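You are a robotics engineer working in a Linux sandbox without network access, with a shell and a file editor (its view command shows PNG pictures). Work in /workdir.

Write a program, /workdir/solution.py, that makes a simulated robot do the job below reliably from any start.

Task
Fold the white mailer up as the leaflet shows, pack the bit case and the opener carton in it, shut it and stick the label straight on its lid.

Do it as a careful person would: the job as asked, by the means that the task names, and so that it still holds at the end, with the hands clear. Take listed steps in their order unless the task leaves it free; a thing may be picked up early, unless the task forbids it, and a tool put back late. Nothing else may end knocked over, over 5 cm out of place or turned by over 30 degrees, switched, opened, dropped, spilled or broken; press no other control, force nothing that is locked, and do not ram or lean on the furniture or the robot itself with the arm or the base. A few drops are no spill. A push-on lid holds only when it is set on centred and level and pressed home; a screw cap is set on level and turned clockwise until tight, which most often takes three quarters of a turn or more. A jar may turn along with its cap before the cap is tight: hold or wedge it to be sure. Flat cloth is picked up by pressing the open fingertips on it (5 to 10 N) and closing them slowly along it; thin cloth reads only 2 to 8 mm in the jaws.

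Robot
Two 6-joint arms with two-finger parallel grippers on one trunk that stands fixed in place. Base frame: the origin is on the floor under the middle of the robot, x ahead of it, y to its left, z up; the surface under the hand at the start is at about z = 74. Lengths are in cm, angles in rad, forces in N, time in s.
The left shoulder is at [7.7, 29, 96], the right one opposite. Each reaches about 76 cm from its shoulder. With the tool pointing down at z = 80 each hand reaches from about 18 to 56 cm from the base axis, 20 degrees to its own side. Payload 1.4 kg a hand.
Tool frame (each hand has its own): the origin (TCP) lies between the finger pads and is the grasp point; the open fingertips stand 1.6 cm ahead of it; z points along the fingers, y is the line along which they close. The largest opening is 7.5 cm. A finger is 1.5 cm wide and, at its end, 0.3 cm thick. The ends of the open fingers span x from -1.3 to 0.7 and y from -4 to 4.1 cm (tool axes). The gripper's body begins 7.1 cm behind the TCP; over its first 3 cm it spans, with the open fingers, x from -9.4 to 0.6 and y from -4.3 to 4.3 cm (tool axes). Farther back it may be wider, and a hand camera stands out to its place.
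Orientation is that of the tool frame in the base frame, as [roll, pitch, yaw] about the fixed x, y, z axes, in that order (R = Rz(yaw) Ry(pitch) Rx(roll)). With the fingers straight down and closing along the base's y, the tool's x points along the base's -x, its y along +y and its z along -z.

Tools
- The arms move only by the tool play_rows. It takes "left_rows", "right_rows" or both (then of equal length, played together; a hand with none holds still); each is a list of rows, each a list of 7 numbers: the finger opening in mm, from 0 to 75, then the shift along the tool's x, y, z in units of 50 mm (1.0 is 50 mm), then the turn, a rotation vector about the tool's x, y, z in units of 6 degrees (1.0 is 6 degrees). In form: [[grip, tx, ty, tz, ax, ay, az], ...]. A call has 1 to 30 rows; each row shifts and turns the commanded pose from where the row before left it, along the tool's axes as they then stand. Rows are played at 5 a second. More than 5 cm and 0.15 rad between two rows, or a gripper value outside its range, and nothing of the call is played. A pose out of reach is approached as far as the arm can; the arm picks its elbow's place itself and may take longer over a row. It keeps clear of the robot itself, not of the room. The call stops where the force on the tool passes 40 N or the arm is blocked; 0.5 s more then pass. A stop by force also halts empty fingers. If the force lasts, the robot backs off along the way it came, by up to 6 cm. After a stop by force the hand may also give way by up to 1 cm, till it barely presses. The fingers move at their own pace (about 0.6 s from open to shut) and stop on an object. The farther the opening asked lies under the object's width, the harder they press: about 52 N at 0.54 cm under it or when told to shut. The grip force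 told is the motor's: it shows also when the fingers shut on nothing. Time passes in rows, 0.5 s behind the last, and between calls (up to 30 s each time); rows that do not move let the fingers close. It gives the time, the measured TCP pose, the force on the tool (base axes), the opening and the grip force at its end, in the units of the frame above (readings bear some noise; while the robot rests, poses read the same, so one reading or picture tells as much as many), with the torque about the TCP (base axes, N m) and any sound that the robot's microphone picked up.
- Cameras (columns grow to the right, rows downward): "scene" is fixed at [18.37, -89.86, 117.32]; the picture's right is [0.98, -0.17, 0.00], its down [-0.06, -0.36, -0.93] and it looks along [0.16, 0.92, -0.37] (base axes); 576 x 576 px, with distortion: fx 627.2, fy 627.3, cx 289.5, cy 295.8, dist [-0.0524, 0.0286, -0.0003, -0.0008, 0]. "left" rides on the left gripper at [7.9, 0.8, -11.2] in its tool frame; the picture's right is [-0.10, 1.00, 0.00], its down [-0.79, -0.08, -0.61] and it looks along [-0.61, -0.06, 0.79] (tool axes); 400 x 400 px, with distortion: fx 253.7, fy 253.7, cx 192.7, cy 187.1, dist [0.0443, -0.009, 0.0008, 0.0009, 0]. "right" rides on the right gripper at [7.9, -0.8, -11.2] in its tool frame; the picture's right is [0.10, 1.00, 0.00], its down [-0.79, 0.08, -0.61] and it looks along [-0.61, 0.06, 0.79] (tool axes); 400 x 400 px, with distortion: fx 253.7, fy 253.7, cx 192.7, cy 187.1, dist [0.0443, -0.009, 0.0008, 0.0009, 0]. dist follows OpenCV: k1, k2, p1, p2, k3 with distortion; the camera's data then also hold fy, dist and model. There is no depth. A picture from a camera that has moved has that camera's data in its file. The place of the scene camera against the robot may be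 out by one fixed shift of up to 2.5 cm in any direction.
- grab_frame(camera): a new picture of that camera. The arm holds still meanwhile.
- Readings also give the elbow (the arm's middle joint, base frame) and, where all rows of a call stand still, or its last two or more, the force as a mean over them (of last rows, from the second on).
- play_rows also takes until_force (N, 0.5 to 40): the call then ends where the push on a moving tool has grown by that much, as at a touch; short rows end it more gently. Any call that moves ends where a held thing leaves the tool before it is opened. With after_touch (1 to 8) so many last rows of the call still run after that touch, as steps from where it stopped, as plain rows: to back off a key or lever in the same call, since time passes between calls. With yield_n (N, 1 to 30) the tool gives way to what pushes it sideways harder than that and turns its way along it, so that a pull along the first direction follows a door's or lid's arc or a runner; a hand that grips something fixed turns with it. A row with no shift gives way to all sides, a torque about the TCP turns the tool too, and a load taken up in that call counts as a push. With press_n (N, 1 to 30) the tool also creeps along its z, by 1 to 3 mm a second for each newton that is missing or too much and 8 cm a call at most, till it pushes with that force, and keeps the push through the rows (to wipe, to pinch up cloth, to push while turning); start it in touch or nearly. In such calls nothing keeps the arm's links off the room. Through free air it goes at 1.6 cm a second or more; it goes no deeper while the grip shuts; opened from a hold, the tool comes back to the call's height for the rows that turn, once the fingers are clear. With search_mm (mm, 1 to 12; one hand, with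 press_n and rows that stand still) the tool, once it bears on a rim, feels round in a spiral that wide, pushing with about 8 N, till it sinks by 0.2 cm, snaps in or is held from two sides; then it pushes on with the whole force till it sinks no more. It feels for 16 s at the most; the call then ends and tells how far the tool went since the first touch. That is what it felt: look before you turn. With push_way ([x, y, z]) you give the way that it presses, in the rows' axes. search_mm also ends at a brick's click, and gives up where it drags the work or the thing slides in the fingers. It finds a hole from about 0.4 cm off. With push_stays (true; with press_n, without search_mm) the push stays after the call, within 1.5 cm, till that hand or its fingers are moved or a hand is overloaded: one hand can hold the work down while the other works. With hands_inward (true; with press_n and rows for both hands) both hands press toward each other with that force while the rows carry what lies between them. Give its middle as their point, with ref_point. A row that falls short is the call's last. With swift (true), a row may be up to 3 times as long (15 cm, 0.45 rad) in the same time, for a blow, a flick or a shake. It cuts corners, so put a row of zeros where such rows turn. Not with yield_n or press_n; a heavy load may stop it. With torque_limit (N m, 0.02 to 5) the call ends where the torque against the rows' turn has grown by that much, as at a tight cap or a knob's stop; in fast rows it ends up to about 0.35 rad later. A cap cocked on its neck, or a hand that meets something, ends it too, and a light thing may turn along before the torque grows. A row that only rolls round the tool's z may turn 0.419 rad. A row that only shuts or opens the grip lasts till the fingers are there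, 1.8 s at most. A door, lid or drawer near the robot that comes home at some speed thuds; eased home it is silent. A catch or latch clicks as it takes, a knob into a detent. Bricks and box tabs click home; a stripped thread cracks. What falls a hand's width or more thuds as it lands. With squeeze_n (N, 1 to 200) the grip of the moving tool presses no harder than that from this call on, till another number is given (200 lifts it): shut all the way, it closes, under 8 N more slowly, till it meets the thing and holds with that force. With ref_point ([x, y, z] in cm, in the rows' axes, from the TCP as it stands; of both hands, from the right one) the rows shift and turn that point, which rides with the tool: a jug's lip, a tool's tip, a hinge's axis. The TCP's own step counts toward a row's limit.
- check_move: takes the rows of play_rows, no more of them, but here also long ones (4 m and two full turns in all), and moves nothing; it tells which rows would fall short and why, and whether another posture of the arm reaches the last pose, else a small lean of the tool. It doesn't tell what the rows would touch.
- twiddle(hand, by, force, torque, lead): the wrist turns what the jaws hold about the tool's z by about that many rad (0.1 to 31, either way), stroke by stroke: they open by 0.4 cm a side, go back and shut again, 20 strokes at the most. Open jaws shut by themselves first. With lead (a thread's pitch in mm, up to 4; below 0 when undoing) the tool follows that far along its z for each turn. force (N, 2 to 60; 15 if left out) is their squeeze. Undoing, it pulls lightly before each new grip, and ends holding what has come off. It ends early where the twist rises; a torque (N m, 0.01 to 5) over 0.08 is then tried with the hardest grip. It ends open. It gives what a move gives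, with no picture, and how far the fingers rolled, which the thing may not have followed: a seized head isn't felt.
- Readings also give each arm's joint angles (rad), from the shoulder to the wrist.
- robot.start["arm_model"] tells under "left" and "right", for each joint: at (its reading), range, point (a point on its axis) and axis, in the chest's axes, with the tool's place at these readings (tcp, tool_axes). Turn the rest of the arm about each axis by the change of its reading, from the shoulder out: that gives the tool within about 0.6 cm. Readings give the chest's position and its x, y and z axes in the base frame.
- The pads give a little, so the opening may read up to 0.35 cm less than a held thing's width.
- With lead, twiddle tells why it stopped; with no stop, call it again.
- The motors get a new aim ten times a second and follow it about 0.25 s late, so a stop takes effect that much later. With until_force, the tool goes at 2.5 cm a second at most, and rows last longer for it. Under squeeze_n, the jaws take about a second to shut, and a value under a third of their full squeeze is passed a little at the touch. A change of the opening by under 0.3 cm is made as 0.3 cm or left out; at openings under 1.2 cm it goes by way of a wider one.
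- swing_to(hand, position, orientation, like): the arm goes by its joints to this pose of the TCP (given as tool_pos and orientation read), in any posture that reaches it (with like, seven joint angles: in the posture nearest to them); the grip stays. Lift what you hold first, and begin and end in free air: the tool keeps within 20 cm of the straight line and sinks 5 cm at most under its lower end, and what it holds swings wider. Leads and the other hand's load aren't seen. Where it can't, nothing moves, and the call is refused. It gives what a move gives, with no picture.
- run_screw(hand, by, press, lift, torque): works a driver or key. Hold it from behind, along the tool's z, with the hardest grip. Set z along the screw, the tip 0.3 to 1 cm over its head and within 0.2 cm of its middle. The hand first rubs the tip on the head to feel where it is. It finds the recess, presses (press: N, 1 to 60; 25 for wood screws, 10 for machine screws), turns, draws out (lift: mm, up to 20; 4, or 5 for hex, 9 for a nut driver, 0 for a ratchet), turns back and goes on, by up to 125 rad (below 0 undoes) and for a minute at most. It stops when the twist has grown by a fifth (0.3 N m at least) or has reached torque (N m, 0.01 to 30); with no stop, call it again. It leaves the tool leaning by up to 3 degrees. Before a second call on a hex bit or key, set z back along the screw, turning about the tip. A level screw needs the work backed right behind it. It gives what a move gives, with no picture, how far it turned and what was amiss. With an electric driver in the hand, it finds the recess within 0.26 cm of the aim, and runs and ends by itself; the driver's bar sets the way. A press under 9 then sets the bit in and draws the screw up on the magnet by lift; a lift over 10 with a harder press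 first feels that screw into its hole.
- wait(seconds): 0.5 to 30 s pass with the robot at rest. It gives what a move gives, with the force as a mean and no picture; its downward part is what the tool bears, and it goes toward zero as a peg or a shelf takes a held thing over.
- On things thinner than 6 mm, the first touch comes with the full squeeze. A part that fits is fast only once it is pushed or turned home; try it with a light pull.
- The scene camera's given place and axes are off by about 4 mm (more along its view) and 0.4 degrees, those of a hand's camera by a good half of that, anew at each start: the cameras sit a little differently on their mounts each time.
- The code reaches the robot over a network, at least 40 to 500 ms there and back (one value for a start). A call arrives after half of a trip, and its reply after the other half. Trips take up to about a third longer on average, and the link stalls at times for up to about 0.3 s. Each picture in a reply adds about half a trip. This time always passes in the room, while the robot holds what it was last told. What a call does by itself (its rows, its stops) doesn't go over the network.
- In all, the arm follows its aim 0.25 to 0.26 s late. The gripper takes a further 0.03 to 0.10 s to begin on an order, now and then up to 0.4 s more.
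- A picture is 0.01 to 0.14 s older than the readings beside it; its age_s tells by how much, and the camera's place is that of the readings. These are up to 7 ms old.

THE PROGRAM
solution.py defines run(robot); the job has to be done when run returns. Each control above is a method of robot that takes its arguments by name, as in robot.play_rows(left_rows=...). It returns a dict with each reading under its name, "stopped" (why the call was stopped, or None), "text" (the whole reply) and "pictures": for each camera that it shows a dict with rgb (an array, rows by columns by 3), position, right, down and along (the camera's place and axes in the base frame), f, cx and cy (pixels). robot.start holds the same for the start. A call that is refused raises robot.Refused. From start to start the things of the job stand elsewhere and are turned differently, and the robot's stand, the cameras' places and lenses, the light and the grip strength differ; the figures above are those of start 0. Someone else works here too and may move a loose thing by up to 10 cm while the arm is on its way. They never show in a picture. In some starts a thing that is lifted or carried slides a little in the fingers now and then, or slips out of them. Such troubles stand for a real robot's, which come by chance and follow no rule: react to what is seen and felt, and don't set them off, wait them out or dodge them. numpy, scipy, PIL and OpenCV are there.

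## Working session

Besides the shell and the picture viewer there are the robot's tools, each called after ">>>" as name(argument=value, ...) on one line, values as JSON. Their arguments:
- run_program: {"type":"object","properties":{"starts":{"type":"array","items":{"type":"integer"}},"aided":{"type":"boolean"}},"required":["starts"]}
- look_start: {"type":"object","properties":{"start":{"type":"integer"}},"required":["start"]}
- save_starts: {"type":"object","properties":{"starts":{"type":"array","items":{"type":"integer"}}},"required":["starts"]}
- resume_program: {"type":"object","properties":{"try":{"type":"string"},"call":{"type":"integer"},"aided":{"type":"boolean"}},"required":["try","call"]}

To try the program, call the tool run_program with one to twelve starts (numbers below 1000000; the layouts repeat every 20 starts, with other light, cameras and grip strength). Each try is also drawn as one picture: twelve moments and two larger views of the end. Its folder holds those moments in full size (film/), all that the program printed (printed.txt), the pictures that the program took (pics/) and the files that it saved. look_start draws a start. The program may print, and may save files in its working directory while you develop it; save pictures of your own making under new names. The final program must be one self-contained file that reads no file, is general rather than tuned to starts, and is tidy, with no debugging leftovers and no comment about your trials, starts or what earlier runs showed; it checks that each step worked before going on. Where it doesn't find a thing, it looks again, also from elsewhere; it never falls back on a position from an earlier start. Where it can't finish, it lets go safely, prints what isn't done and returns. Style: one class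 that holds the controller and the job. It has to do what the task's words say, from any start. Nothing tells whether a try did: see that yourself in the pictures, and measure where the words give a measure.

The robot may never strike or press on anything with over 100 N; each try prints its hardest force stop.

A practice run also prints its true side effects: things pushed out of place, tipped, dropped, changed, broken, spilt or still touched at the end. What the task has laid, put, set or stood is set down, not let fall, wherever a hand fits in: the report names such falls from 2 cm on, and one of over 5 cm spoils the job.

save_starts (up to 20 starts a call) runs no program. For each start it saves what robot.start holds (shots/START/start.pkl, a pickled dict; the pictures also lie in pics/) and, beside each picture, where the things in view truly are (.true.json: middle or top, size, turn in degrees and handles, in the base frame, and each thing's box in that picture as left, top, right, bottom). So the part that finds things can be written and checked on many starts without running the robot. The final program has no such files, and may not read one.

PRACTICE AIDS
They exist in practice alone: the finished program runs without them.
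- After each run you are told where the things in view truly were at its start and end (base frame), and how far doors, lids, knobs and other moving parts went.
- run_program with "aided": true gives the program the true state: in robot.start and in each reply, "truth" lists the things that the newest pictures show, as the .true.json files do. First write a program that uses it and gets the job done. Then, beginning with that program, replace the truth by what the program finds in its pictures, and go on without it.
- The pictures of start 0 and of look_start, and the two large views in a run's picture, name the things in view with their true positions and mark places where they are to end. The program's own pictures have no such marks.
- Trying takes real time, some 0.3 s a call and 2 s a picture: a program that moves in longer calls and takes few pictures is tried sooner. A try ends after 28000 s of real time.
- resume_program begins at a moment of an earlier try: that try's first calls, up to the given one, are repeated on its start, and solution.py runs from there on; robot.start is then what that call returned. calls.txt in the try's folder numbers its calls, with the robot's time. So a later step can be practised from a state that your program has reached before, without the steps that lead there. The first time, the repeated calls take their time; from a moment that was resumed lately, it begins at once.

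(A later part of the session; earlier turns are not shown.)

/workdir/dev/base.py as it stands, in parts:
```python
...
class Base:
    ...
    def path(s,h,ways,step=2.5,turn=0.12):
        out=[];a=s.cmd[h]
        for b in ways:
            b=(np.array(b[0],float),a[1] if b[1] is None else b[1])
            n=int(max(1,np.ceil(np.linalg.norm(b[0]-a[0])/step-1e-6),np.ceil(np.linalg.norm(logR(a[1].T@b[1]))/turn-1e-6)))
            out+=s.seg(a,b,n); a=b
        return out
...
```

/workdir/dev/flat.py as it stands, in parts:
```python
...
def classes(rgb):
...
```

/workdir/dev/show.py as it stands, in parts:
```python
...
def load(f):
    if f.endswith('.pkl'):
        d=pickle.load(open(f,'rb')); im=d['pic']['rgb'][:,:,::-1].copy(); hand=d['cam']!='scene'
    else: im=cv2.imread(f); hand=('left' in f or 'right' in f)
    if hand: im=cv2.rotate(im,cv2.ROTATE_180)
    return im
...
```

View /workdir/tmp/a.png

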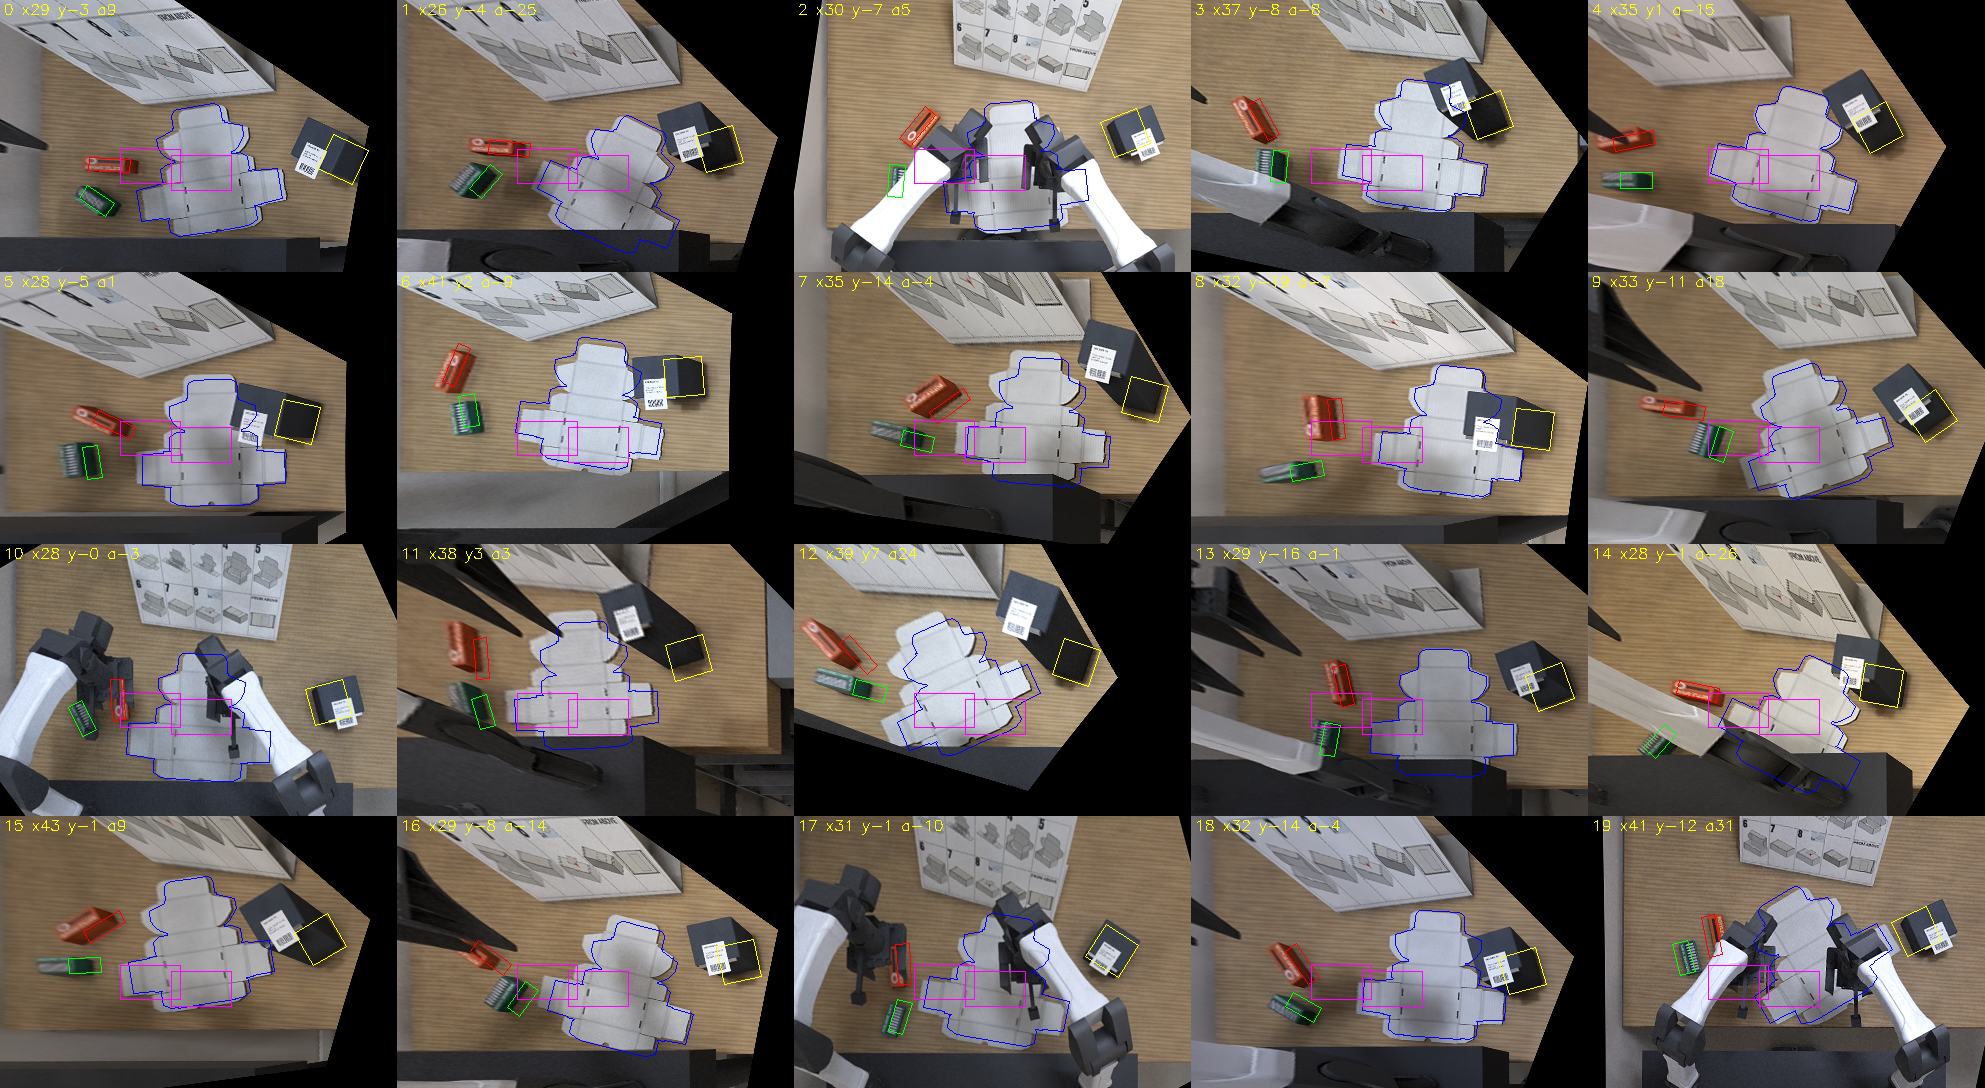

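```bash
cd /workdir; cat > tmp/t.py <<'E'
import sys; sys.path.insert(0,'/workdir/dev')
from lay import *
for s in range(20):
    S=pickle.load(open(f'shots/{s}/start.pkl','rb')); o=[]
    for c,P in S['pictures'].items():
        ch,v,wood,card,w,vw=classes(P['rgb']); o.append(f"{c} w {w:.2f} v {vw:.0f} frac {wood.mean():.2f} card {np.median(ch[card]):.2f} {np.median(v[card]):.0f} dark {np.median(ch[(v<60)&(v>25)]):.2f}")
    print(s,S['chest position'],S['left_tool_pos'][2],' | '.join(o))
for f in sorted(glob.glob('runs/004_start0/p*left.pkl'))[:12]:
    P=pickle.load(open(f,'rb'))['pic']; ch,v,wood,card,w,vw=classes(P['rgb']); print(f"w {w:.2f} v {vw:.0f} frac {wood.mean():.2f} card {np.median(ch[card]):.2f} {np.median(v[card]):.0f}")
fs=[f for d in ('081','082','080','079','078','092') for f in sorted(glob.glob(f'runs/{d}_start11/p*t.pkl'))][:5]
print(fs); ims=[]
for f in fs:
    P=pickle.load(open(f,'rb'))['pic']; ch,v,*_=classes(P['rgb'])
    ims.append(np.vstack([P['rgb'][::-1,::-1,::-1],cv2.cvtColor(np.clip((ch[::-1,::-1]+0.9)*255,0,255).astype(np.uint8),8)]))
cv2.imwrite('tmp/a.png',np.hstack(ims))
E
python3 tmp/t.py
```

```text
0 [-0.01, 0.0, 96.0] 95.71 scene w -0.35 v 107 frac 0.21 card 0.04 153 dark 0.13 | right w -0.34 v 98 frac 0.26 card 0.08 136 dark 0.15 | left w -0.39 v 91 frac 0.27 card 0.06 147 dark 0.11
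1 [0.0, 0.0, 96.01] 95.69 scene w -0.38 v 114 frac 0.22 card -0.01 140 dark 0.09 | right w -0.36 v 109 frac 0.25 card 0.05 143 dark 0.06 | left w -0.41 v 98 frac 0.31 card 0.04 159 dark -0.02
2 [0.01, -0.01, 96.0] 95.69 scene w -0.37 v 143 frac 0.32 card 0.00 169 dark 0.12 | right w -0.43 v 126 frac 0.22 card -0.00 173 dark -0.07 | left w -0.41 v 129 frac 0.30 card 0.01 179 dark -0.04
3 [0.0, -0.01, 95.98] 95.67 scene w -0.37 v 135 frac 0.22 card 0.00 163 dark 0.09 | right w -0.25 v 117 frac 0.31 card 0.18 193 dark 0.14 | left w -0.41 v 123 frac 0.38 card 0.04 198 dark -0.04
4 [0.01, 0.0, 96.01] 101.38 scene w -0.48 v 118 frac 0.22 card -0.09 151 dark -0.04 | right w -0.42 v 105 frac 0.27 card 0.03 171 dark -0.03 | left w -0.51 v 86 frac 0.34 card -0.04 140 dark -0.12
5 [0.01, -0.02, 95.98] 100.86 scene w -0.39 v 112 frac 0.23 card -0.01 143 dark 0.04 | right w -0.45 v 109 frac 0.19 card -0.01 159 dark -0.07 | left w -0.39 v 108 frac 0.31 card 0.05 155 dark 0.03
6 [-0.0, 0.01, 96.0] 97.82 scene w -0.32 v 138 frac 0.24 card 0.04 169 dark 0.09 | right w -0.34 v 117 frac 0.41 card 0.01 226 dark -0.03 | left w -0.21 v 116 frac 0.44 card 0.14 177 dark 0.08
7 [0.01, -0.0, 95.99] 95.71 scene w -0.44 v 124 frac 0.19 card -0.06 158 dark -0.06 | right w -0.38 v 120 frac 0.25 card 0.04 171 dark -0.02 | left w -0.39 v 106 frac 0.36 card 0.07 177 dark 0.02
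8 [0.0, -0.01, 96.0] 95.64 scene w -0.41 v 135 frac 0.22 card -0.04 172 dark -0.01 | right w -0.47 v 95 frac 0.21 card -0.02 152 dark -0.09 | left w -0.44 v 111 frac 0.36 card -0.02 178 dark -0.08
9 [0.02, -0.01, 95.99] 95.64 scene w -0.42 v 119 frac 0.26 card -0.05 146 dark 0.00 | right w -0.44 v 119 frac 0.23 card -0.01 170 dark -0.07 | left w -0.46 v 98 frac 0.28 card -0.01 156 dark -0.07
10 [-0.0, 0.03, 96.02] 95.7 scene w -0.30 v 119 frac 0.27 card 0.06 147 dark 0.23 | right w -0.38 v 134 frac 0.27 card 0.02 185 dark 0.03 | left w -0.36 v 98 frac 0.31 card 0.09 158 dark 0.11
11 [-0.01, -0.02, 95.99] 95.68 scene w -0.19 v 112 frac 0.63 card 0.11 117 dark -0.06 | right w -0.42 v 126 frac 0.40 card 0.00 201 dark -0.08 | left w -0.47 v 99 frac 0.32 card -0.00 170 dark -0.09
12 [0.0, -0.0, 96.01] 97.58 scene w -0.35 v 141 frac 0.20 card 0.01 163 dark 0.03 | right w -0.37 v 145 frac 0.35 card 0.02 218 dark -0.02 | left w -0.23 v 141 frac 0.36 card 0.11 222 dark 0.10
13 [-0.02, 0.01, 96.01] 95.68 scene w -0.40 v 97 frac 0.16 card -0.02 125 dark 0.03 | right w -0.42 v 97 frac 0.24 card 0.01 140 dark -0.04 | left w -0.43 v 87 frac 0.30 card 0.02 138 dark -0.03
14 [0.01, -0.01, 96.01] 95.7 scene w -0.51 v 135 frac 0.16 card -0.14 167 dark -0.11 | right w -0.45 v 121 frac 0.26 card -0.02 179 dark -0.12 | left w -0.48 v 122 frac 0.38 card -0.03 195 dark -0.13
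15 [-0.0, -0.01, 95.99] 100.42 scene w -0.47 v 101 frac 0.22 card -0.10 134 dark -0.05 | right w -0.38 v 95 frac 0.34 card 0.06 148 dark 0.05 | left w -0.50 v 90 frac 0.35 card -0.04 155 dark -0.08
16 [0.02, -0.01, 95.99] 98.62 scene w -0.43 v 123 frac 0.23 card -0.05 147 dark 0.00 | right w -0.49 v 122 frac 0.28 card -0.07 165 dark -0.14 | left w -0.48 v 93 frac 0.33 card -0.01 148 dark -0.07
17 [0.0, 0.01, 96.0] 99.14 scene w -0.39 v 106 frac 0.19 card -0.03 131 dark 0.13 | right w -0.44 v 112 frac 0.21 card -0.02 153 dark -0.10 | left w -0.40 v 81 frac 0.33 card 0.06 134 dark 0.01
18 [0.01, 0.01, 96.0] 95.68 scene w -0.31 v 113 frac 0.20 card 0.06 140 dark 0.15 | right w -0.32 v 101 frac 0.23 card 0.12 149 dark 0.10 | left w -0.35 v 102 frac 0.33 card 0.08 151 dark 0.05
19 [-0.0, 0.0, 96.03] 95.69 scene w -0.34 v 113 frac 0.35 card 0.04 134 dark 0.18 | right w -0.33 v 102 frac 0.32 card 0.10 151 dark 0.05 | left w -0.38 v 103 frac 0.37 card 0.07 179 dark 0.01
w -0.38 v 99 frac 0.26 card 0.08 168
w -0.34 v 114 frac 0.15 card 0.08 166
w -0.38 v 93 frac 0.18 card 0.07 161
w -0.35 v 106 frac 0.11 card 0.06 140
w -0.35 v 110 frac 0.11 card 0.09 154
w -0.37 v 85 frac 0.18 card 0.09 143
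w -0.37 v 89 frac 0.24 card 0.08 161
w -0.37 v 95 frac 0.16 card 0.07 143
w -0.36 v 114 frac 0.15 card 0.09 158
w -0.35 v 107 frac 0.17 card 0.08 166
w -0.37 v 90 frac 0.14 card 0.06 143
w -0.37 v 105 frac 0.22 card 0.06 170
['runs/078_start11/p03_left.pkl', 'runs/078_start11/p04_right.pkl', 'runs/092_start11/p02_right.pkl', 'runs/092_start11/p03_left.pkl']
```

View /workdir/tmp/a.png

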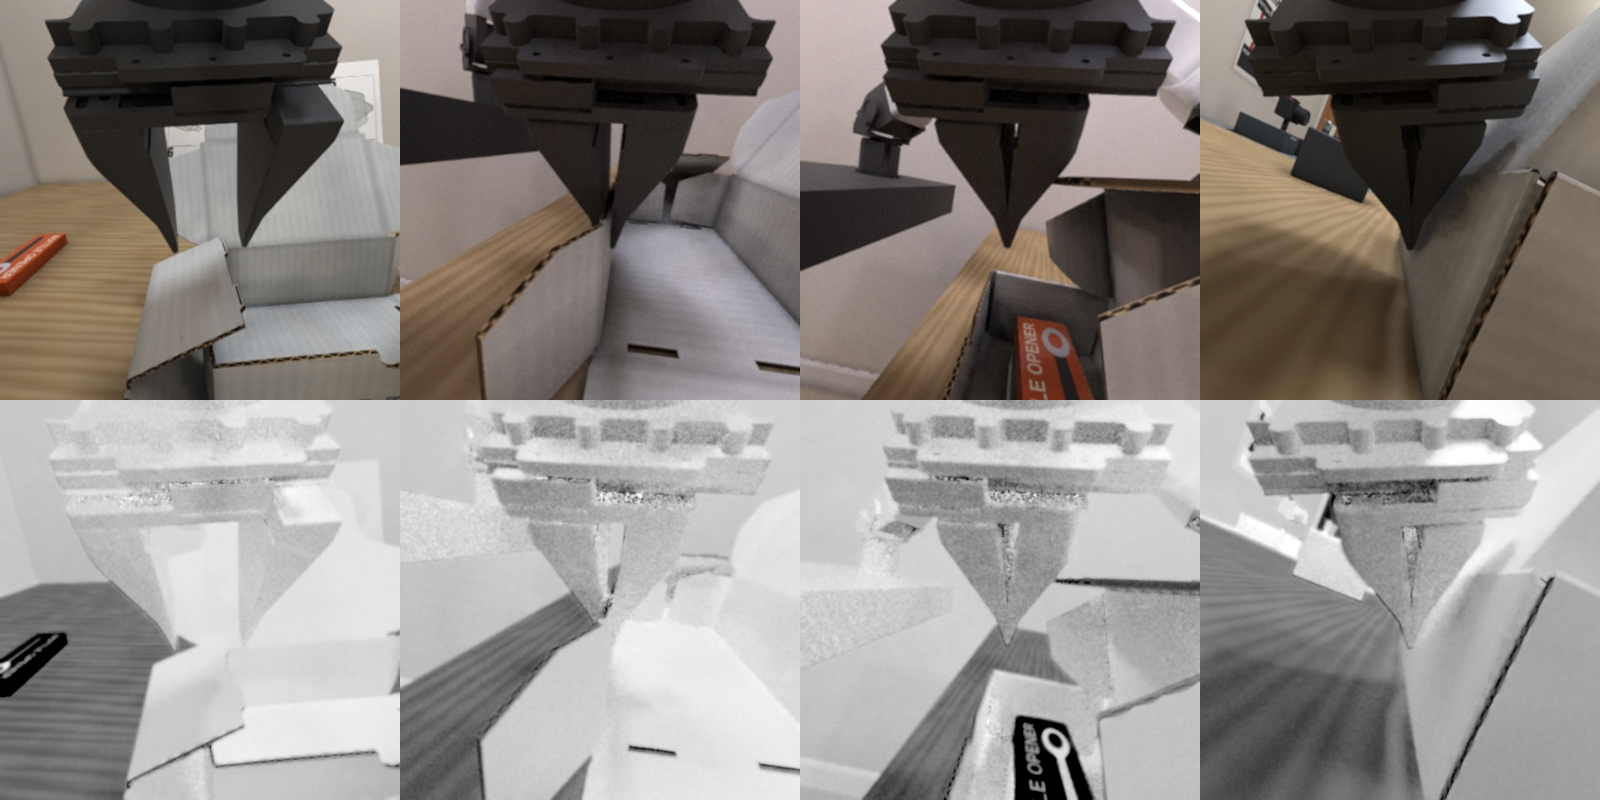

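```bash
cd /workdir; wc -l dev/*.py; cat dev/kin.py dev/base.py dev/exp.py dev/ex2.py
```

```text
   68 dev/base.py
   72 dev/bm.py
   15 dev/cal1.py
   22 dev/cal2.py
   38 dev/cal3.py
   28 dev/cal4.py
   26 dev/cal5.py
   17 dev/cal6.py
   15 dev/chk.py
   27 dev/dp.py
   13 dev/edge.py
   32 dev/endg.py
   91 dev/ex2.py
   73 dev/exp.py
   70 dev/flat.py
   28 dev/geo.py
   43 dev/hm.py
   67 dev/kin.py
   27 dev/lay.py
  545 dev/pipe.py
   74 dev/plan.py
   19 dev/show.py
   10 dev/snaps.py
   40 dev/tmpl.py
   21 dev/vis.py
 1481 total
import numpy as np
from scipy.spatial.transform import Rotation as Rot
def rv(v): return Rot.from_rotvec(v).as_matrix()
def logR(R): return Rot.from_matrix(R).as_rotvec()
def Rx(d): return rv([np.radians(d),0,0])
def Ry(d): return rv([0,np.radians(d),0])
def Rz(d): return rv([0,0,np.radians(d)])
DOWN=np.diag([-1.,1,-1])
IDX=[0,1,3,4,5,6]
def axrot(a,t):
    K=np.array([[0,-a[2],a[1]],[a[2],0,-a[0]],[-a[1],a[0],0]])
    return np.eye(3)+np.sin(t)*K+(1-np.cos(t))*K@K
class Arm:
    def __init__(s,m,chest=(0,0,96.)):
        s.at=np.array(m['at'])[IDX]; s.rng=np.array(m['range'])[IDX]
        s.pt=np.array(m['point'])[IDX]+chest; s.ax=np.array(m['axis'])[IDX]
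        s.ax/=np.linalg.norm(s.ax,axis=1)[:,None]
        s.tcp=np.array(m['tcp'])+chest
        u,_,v=np.linalg.svd(np.array(m['tool_axes']).T); s.R=u@v
    def fk(s,q,full=False):
        R=np.eye(3); t=np.zeros(3); P=[];A=[]
        for i in range(6):
            P.append(R@s.pt[i]+t); A.append(R@s.ax[i])
            Q=axrot(s.ax[i],q[i]-s.at[i])
            t=t+R@(s.pt[i]-Q@s.pt[i]); R=R@Q
        p=R@s.tcp+t
        if full: return p,R@s.R,np.array(P),np.array(A)
        return p,R@s.R
    def jac(s,q):
        p,R,P,A=s.fk(q,True)
        return p,R,np.vstack([np.cross(A,p-P).T,A.T])
    def ik(s,p,R,q0=None,it=60):
        q=np.array(s.at if q0 is None else q0,float)
        W=np.array([1,1,1,20,20,20.])
        for i in range(it):
            pp,RR,J=s.jac(q)
            e=np.r_[p-pp,logR(R@RR.T)]*W
            if np.linalg.norm(e)<1e-3: break
            J=J*W[:,None]
            d=np.linalg.solve(J.T@J+0.5*np.eye(6),J.T@e)
            d*=min(1,0.4/np.abs(d).max())
            q=q+d
        return q,np.linalg.norm(e),np.minimum(q-s.rng[:,0],s.rng[:,1]-q)
SG={'left':1,'right':-1}
LIM=np.array([[-2.583,3.019],[-1.536,2.059],[0.035,3.054],[-1.536,1.536],[0.035,3.107],[-2.059,2.059]])
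EX,EY,EZ=np.eye(3)
def afk(h,q,full=False):
    s=SG[h]; B=np.array([6,30.*s,96]); R1=axrot(EZ,-s*q[0]); S=B+R1@[2.,0,0]
    R2=R1@axrot(EY,q[1]); E=S+R2@[0,0,26.4]
    R3=R2@axrot(EY,q[2]-np.pi/2); F=E+R3@[24.5,0,6.]
    R4=R3@axrot(EY,q[3]-np.pi/2); W=F+R4@[0,0,-7.4]
    R5=R4@axrot(EX,s*(q[4]-np.pi/2)); R=R5@axrot(EZ,s*q[5])@DOWN
    p=W+R@[4.405,0,16.63]
    if full: return p,R,np.array([B,S,E,F,W,W]),np.array([-s*EZ,R1[:,1],R1[:,1],R1[:,1],s*R4[:,0],s*R5[:,2]])
    return p,R
def aik(h,p,R):
    s=SG[h]; W=p-R@[4.405,0,16.63]-[6,30.*s,96]; th=np.arctan2(W[1],W[0])
    M=axrot(EZ,-th)@R@DOWN
    psi=np.arctan2(M[0,2],M[2,2]); a5=np.arcsin(np.clip(-M[1,2],-1,1)); a6=np.arctan2(M[1,0],M[1,1])
    r=np.hypot(W[0],W[1])-2+7.4*np.sin(psi); z=W[2]+7.4*np.cos(psi)
    L2=np.hypot(24.5,6); d=np.hypot(r,z); c=(d*d-26.4**2-L2*L2)/(2*26.4*L2)
    b=np.arccos(np.clip(c,-1,1))
    q2=np.arctan2(r,z)-np.arctan2(L2*np.sin(b),26.4+L2*np.cos(b))
    q3=b-np.arctan2(24.5,6)+np.pi/2
    q=np.array([-s*th,q2,q3,psi-q2-q3+np.pi,s*a5+np.pi/2,s*a6])
    m=min(np.minimum(q-LIM[:,0],LIM[:,1]-q).min(),b-0.25 if c<1 else -0.25-(c-1))
    return q,m
import numpy as np, time, pickle, json, cv2
from kin import *
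np.set_printoptions(suppress=True,precision=2,linewidth=200)
H=('left','right')
def pose(r,h):
    return np.array(r[h+'_tool_pos'],float), Rot.from_euler('xyz',r[h+'_orientation']).as_matrix()
def ori(yaw=0,pitch=0,roll=0):
    """fingers down; yaw about vertical, pitch>0 fingers point towards local +x, roll>0 towards local +y"""
    return Rz(yaw)@Ry(-pitch)@Rx(roll)@DOWN
class Base:
    def __init__(s,robot):
        s.robot=robot; s.r=robot.start
        s.cmd={h:pose(s.r,h) for h in H}
        s.grip={h:75. for h in H}
        st=pickle.load(open('/workdir/shots/0/start.pkl','rb'))
        s.arm={h:Arm(st['arm_model'][h]) for h in H}
        s.truth={}; s.upd(s.r); s.n=0; s.log=[]
    def upd(s,r):
        for t in r.get('truth') or []: s.truth[t['name'].replace('white mailer ','')]=t
    def q(s,h): return np.array(s.r[h+'_joint angles'])[IDX]
    def seg(s,a,b,n):
        w=logR(a[1].T@b[1])
        return [(a[0]+(b[0]-a[0])*i/n,a[1]@rv(w*i/n)) for i in range(1,n+1)]
    def path(s,h,ways,step=2.5,turn=0.12):
        out=[];a=s.cmd[h]
        for b in ways:
            b=(np.array(b[0],float),a[1] if b[1] is None else b[1])
            n=int(max(1,np.ceil(np.linalg.norm(b[0]-a[0])/step-1e-6),np.ceil(np.linalg.norm(logR(a[1].T@b[1]))/turn-1e-6)))
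            out+=s.seg(a,b,n); a=b
        return out
    def play(s,paths,grips={},quiet=False,**kw):
        n=max(len(p) for p in paths.values())
        paths={h:list(p)+[p[-1]]*(n-len(p)) for h,p in paths.items()}
        for h,g in grips.items():
            if g is not None: s.grip[h]=g
        for k in range(0,n,30):
            args={}
            for h,p in paths.items():
                a=s.cmd[h];rows=[]
                for b in p[k:k+30]:
                    rows.append([float(s.grip[h]),*map(float,a[1].T@(b[0]-a[0])/5),*map(float,np.degrees(logR(a[1].T@b[1]))/6)]); a=b
                args[h+'_rows']=rows; s.cmd[h]=a
            s.r=s.robot.play_rows(**args,**kw); s.upd(s.r)
            odd=[l for l in s.r['text'].split('\n') if not l.startswith(('left_','right_','chest','clock')) and 'joints allow' not in l]
            odd=[l[:150].replace('out of reach, approached as far as the arm can','out of reach') for l in odd if not l.startswith('stops so far') and 'changed by as much' not in l]
            s.log.append((dict(s.cmd),{k:v for k,v in s.r.items() if k not in('pictures','text')})); pickle.dump(s.log,open('calls.pkl','wb'))
            for h in paths:
                p,R=pose(s.r,h)
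                if not quiet or odd: print(f"[{s.r['clock']:.1f}] {h} cmd",s.cmd[h][0],'err',p-s.cmd[h][0],'rot',np.degrees(logR(R@s.cmd[h][1].T)).round(1),'F',s.r[h+'_contact_force'],'open',s.r[h+'_opening'],odd or '')
            if s.r['stopped'] or any('out of reach' in l for l in odd):
                for h in paths: s.cmd[h]=pose(s.r,h)
                return False
        return True
    def go(s,h,p,R=None,g=None,step=2.5,**kw):
        return s.play({h:s.path(h,[(p,R)],step)},{h:g},**kw)
    def rel(s,h,d,**kw): return s.go(h,s.cmd[h][0]+np.array(d,float),**kw)
    def pic(s,c,name=None):
        g=s.robot.grab_frame(camera=c); s.upd(g); P=g['pictures'][c]
        s.n+=1
        pickle.dump(dict(pic=P,cam=c,r={k:v for k,v in s.r.items() if k!='pictures'},truth=s.truth,cmd=s.cmd),open(f'p{s.n:02d}_{name or c}.pkl','wb'))
        return P
    def frame(s):
        m=s.truth['white mailer']; c=np.array(m['centre']); c[2]=74.
        a=m['yaw']+90
        a=(a+90)%180-90
        return c,a
    def angles(s):
        print('   angles',{n:t['now'] for n,t in s.truth.items() if 'now' in t and abs(t['now'])>0.4},s.truth['white mailer']['centre'],s.truth['white mailer']['yaw'],s.truth['white mailer']['tilt'])
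from base import *
import builtins,base
_log=open('log.txt','w')
def log(*a): builtins.print(*a,file=_log,flush=True)
base.print=log
def grav(h,q):
    p,R,P,A=afk(h,q,True)
    ms=[(1.4,(P[1]+P[2])/2,1),(1.0,(P[2]+P[3])/2,2),(0.45,(P[3]+P[4])/2,3),(0.4,P[4]+R@[0,0,2],4),(0.6,P[4]+R@[0.5,0,9],5)]
    return np.array([sum(np.cross(c-P[j],[0,0,-9.81*m])@A[j] for m,c,k in ms if k>=j)/100 for j in range(6)])
class Halt(Exception): pass
KJ=np.array([200,300,250,30,15,15.])
FR={0:([29.2,-3.4,74],8.6),3:([36.9,-8.0,74],-7.7),11:([37.8,2.7,74],2.8)}
class Exp(Base):
    lenient=False
    """poses are fingertip poses in the box frame"""
    def __init__(s,robot,start=0):
        super().__init__(robot); M=pickle.load(open('/workdir/tmp/models.pkl','rb')); s.x={h:M[start,h] for h in H}
        s.c=np.array(FR[start][0],float); s.a=FR[start][1]
        s.tip={h:s.where(h) for h in H}
    def true(s,h,p,R):
        x=s.x[h]; q=aik(h,p,R)[0]; p,R=afk(h,q+x[:6]+x[12:18]*grav(h,q)); c=np.array([35,0,74.]); Q=rv(x[21:24])
        return Q@(p-c)+c+x[18:21],Q@R
    def read(s,h,p,R):
        a,A=p.copy(),R.copy()
        for i in range(4):
            b,B=s.true(h,a,A); a=a+p-b; A=R@B.T@A
        return a,A
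    def where(s,h):
        p,R=s.true(h,*pose(s.r,h)); Q=Rz(-s.a)
        return Q@(p+R@[0,0,1.6]-s.c),Q@R
    def tocmd(s,h,p,R,F=None):
        R=Rz(s.a)@R; p,R=s.read(h,s.c+Rz(s.a)@p-R@[0,0,1.6],R)
        if F is None or not np.any(F): return p,R
        q=aik(h,p,R)[0]; _,_,P,A=afk(h,q,True)
        return afk(h,q+np.cross(A,p+R@[0,0,1.6]-P)@(Rz(s.a)@F)/100/KJ)
    def mk(s,h,ways,step):
        out=[];a=s.tip[h]; f0=a[2] if len(a)>2 else np.zeros(3)
        for b in ways:
            f=np.array(b[2] if len(b)>2 else [0,0,0],float)
            b=(np.array(b[0],float),a[1] if b[1] is None else b[1])
            n=int(max(1,np.ceil(np.linalg.norm(b[0]-a[0])/step-1e-6),np.ceil((np.linalg.norm(logR(a[1].T@b[1]))+0.012*np.linalg.norm(f-f0))/0.11-1e-6),np.ceil(np.linalg.norm(f-f0)/5)))
            out+=[(*w,f0+(f-f0)*(i+1)/n) for i,w in enumerate(s.seg(a,b,n))]; a=(*b,f); f0=f
        s.tip[h]=a; out=[s.tocmd(h,*w) for w in out]
        m=min(aik(h,*w)[1] for w in out)
        if m<0.02: log('!!! reach',h,m,np.degrees(aik(h,*min(out,key=lambda w:aik(h,*w)[1]))[0]))
        return out
    def mv(s,h,*ways,g=None,step=2.5,free=False,**kw):
        if not isinstance(ways[0],tuple): ways=[(ways[0],ways[1] if len(ways)>1 else None)]
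        ok=s.play({h:s.mk(h,ways,step)},{h:g},quiet=True,**kw)
        if not ok: s.tip[h]=s.where(h)
        if not ok and 'held thing' in str(s.r['stopped']): return s.mv(h,ways[-1],g=g,step=step,free=free,**kw)
        p,R=s.where(h); log(f"[{s.r['clock']:.1f}]",h,'tip',p,'err',p-s.tip[h][0],np.degrees(logR(R@s.tip[h][1].T)).round(),'F',(Rz(-s.a)@s.r[h+'_contact_force']).round(),s.r[h+'_opening'])
        if not ok and not s.lenient: raise Halt()
        if free:
            p,R=pose(s.r,h); s.cmd[h]=(s.cmd[h][0]+0.6*(p-s.cmd[h][0]),rv(0.6*logR(R@s.cmd[h][1].T))@s.cmd[h][1])
        return ok
    def d(s,h,d,**kw): return s.mv(h,s.tip[h][0]+np.array(d,float),**kw)
    def angles(s,tag=''):
        m=s.truth['white mailer']
        log('   ',tag,{n.replace('left ','L').replace('right ','R').replace(' wall',''):t['now'] for n,t in s.truth.items() if 'now' in t and abs(t['now'])>0.4},'box',Rz(-s.a)@(m['centre']-s.c),round(m['yaw']+90-s.a),m['tilt'])

    def fin(s,p,R,side,g):
        """tip-centre position that puts the inner edge of the finger on tool side +-y at p"""
        return np.array(p,float)-R@[0,side*g/20,0]
    def hold(s,h,x,y,o,d=0.8,g=0):
        s.mv(h,[x,y,6],o,g=g,free=True)
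        s.mv(h,[x,y,1.4],free=True)
        z0=max(abs(o[2,0])*0.6+abs(o[2,1])*(0.2+g/20),0)
        s.mv(h,[x,y,0.26+z0-d],step=0.4)
    def reframe(s):
        m=s.truth['white mailer']; s.c=np.array([*m['centre'][:2],74.])
        if abs(m['yaw']+90-s.a)>0.7: s.a=m['yaw']+90
        s.tip={h:s.where(h) for h in H}
from exp import *
from bm import *
import os
class Count:
    def __init__(s,r): s._r=r; s.n=0; s.start=r.start; s.Refused=r.Refused
    def __getattr__(s,k):
        f=getattr(s._r,k)
        def g(**kw): s.n+=1; return f(**kw)
        return g
class Ex(Exp):
    def __init__(s,robot,start,frm=None):
        super().__init__(Count(robot),start); s.A={}; s.frm=frm; s.shots=[]
        if frm:
            d=pickle.load(open(f'/workdir/tmp/st_{frm}.pkl','rb')); s.robot.n=d.pop('calls'); s.__dict__.update(d)
    def todo(s,name):
        if s.frm==name: s.frm=None; return True
        if s.frm: return False
        pickle.dump(dict(cmd=s.cmd,grip=s.grip,truth=s.truth,tip=s.tip,c=s.c,a=s.a,calls=s.robot.n),open(f'/workdir/tmp/st_{name}.pkl','wb'))
        log('==',name,os.path.basename(os.getcwd()),'call',s.robot.n); return True
    def ang(s):
        return {k:s.truth[v]['now'] for k,v in NAME.items() if v in s.truth}
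    def angles(s,tag=''):
        m=s.truth['white mailer']
        log('   ',tag,' '.join(f'{k}={v:.0f}' for k,v in s.ang().items() if abs(v)>1.4),'| box',Rz(-s.a)@(m['centre']-s.c),round(m['yaw']+90-s.a),m['tilt'])
    def parts(s,h,tip=None):
        p,R=(tip or s.where(h))[:2]; R=Rz(s.a)@R; p=s.c+Rz(s.a)@p-R@[0,0,1.6]
        return [(a-s.c)@Rz(s.a) for a in hand(h,p,R,s.r[h+'_opening'])]
    def snap(s,tag):
        s.angles(tag); s.shots.append((tag,s.ang(),{h:s.parts(h) for h in H})); pickle.dump(s.shots,open('snaps.pkl','wb'))
    def two(s,W,G={},step=2.5,**kw):
        ok=s.play({h:s.mk(h,w,step) for h,w in W.items()},G,quiet=True,**kw)
        for h in W:
            if not ok: s.tip[h]=s.where(h)
            p,R=s.where(h); log(f"[{s.r['clock']:.1f}]",h,'tip',p,'err',p-s.tip[h][0],'F',Rz(-s.a)@s.r[h+'_contact_force'],s.r[h+'_opening'])
    def low(s,o,g=0): return abs(o[2,0])*0.6+abs(o[2,1])*(0.3+g/20)
    def hold(s,h,x,y,o,d=1.0,g=0,via=()):
        s.mv(h,*via,([x,y,2.0],o),g=g,free=True)
        s.mv(h,[x,y,0.26+s.low(o,g)-d],step=0.6)
    def press(s,h,x,y,o,N=25,via=()):
        s.mv(h,*via,([x,y,2.0],o),g=0,free=True); p=[x,y,0.1+s.low(o,0)]
        s.mv(h,(p,o),(p,o,[0,0,-N]),step=0.7)
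    def lift(s,h,edge,u,o,L_,pre,top,g=60):
        edge=np.array([*edge,0.]);u=np.array([*u,0.]); side=np.sign(o[:,1]@u)
        F=lambda p: s.fin(p,o,side,g)-o@[0.6*np.sign(-o[2,0])*min(1,abs(o[2,0])*10),0,0]
        s.mv(h,(F(edge+0.6*u+[0,0,4]),o),(F(edge+0.6*u+[0,0,1.2]),o),g=g,free=True)
        z0=F(edge)[2]
        s.mv(h,F(edge+0.6*u+[0,0,-0.7]),step=0.5)
        z=s.where(h)[0][2]-z0+0.12; log('z',round(z,2))
        s.mv(h,(F(edge+0.6*u+[0,0,z]),None),(F(edge-pre*u+[0,0,z]),None),step=0.5); s.snap('pushed')
        W=[(F(edge-L_*u+(L_-pre)*(u*np.cos(a))+EZ*np.sin(a)*(L_-pre*0.2)+[0,0,z]),None) for a in np.radians([1.5,3,4.5,6,8,*np.linspace(8,top,7)[1:]])]
        s.mv(h,*W,step=1.2); s.snap('lifted')
        s.d(h,(pre+2.5)*u+[0,0,1.5]); s.angles('released')
    def ear(s,h,n,o,top=105,r=3.3,rho=3.4,via=()):
        sg=SG[h]; A=s.ang(); k=-1 if 'fear' in n else 1
        P=lambda e,rho=rho:pt({**A,n:e},n,[k*(5.4+r),sg*(9+rho),-0.55])
        s.mv(h,*via,(P(-20)+[0,sg*4,6],o),(P(-20),o),g=0,free=True)
        s.mv(h,*[(P(e),o) for e in np.linspace(-10,top,8)],step=1.5); s.snap(n)
        s.mv(h,*[(P(e),o) for e in np.linspace(top,25,4)],(P(25)+[0,sg*3,5],o),step=2,free=True); s.angles('  rel')
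    def jaws(s,h,P1,P2,yaw=0,pitch=0,X=0):
        """(Y,z) of the inner faces of the inner and the outer fingertip"""
        sg=SG[h]; d=np.subtract(P2,P1); c=np.add(P1,P2)/2
        return ([X,sg*c[0],c[1]],Rx(sg*np.degrees(np.arctan2(d[1],d[0])))@ori(sg*yaw,pitch,0)),10*np.hypot(*d)
    def ear2(s,h,k,o,via=()):
        sg=SG[h]; P=lambda x,y,z:([k*x,sg*y,z],o)
        s.mv(h,*via,P(8.3,17,7),P(8.3,12.3,1.8),g=0,free=True)
        s.mv(h,P(4.5,12.5,2.0),P(3.0,11.3,2.5),P(2.8,9.3,3.2),P(3.4,7.6,3.6),step=1.2); s.snap('ear')
        s.mv(h,P(3.4,10,3.6),P(4,14,4),P(4,16,9),step=2,free=True); s.angles('  rel')
    def upd(s,r):
        super().upd(r)
        if r.get('truth'): s.fresh={t['name'].replace('white mailer ','') for t in r['truth']}
    def angles(s,tag=''):
        m=s.truth['white mailer']; f=lambda k:'' if NAME[k] in s.fresh else '?'
        log('   ',tag,' '.join(f'{k}={v:.0f}{f(k)}' for k,v in s.ang().items() if (abs(v)>1.4 and k not in s.quiet) or k in s.show),'| box',Rz(-s.a)@(m['centre']-s.c),round(m['yaw']+90-s.a),m['tilt'])
    quiet=();show=()
    def go(s,h,*ways,g=None,A=None,**kw):
        """free move with a clearance report"""
        g0=s.grip[h] if g is None else g; A={**s.ang(),**(A or {})}; a=s.tip[h]; worst={}
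        for b in ways:
            b=(np.array(b[0],float),a[1] if b[1] is None else b[1])
            for p,R in s.seg(a,b,int(np.linalg.norm(b[0]-a[0])/2)+1):
                Q=Rz(s.a)@R; parts=[(x-s.c)@Rz(s.a) for x in hand(h,s.c+Rz(s.a)@p-Q@[0,0,1.6],Q,g0/10)]
                for n,(w,d) in clear(parts,A,0.5).items():
                    if d<worst.get(n,(9,))[0]: worst[n]=(float(d),w,p.round())
            a=b
        if worst: log('   near',worst)
        return s.mv(h,*ways,g=g,free=True,**kw)
    def ear2(s,h,k,o,via=()):
        sg=SG[h]; P=lambda x,y,z:([k*x,sg*y,z],o)
        s.go(h,*via,P(10,16,7),P(10,11.9,2.0),g=0)
        s.mv(h,P(4.8,12.2,2.0),P(3.0,11.3,2.5),P(2.8,9.3,3.2),P(3.4,7.6,3.6),step=1.2); s.snap('ear')
        s.mv(h,P(3.4,10,3.6),P(4,14,4),P(4,16,9),step=2); s.angles('  rel')
```

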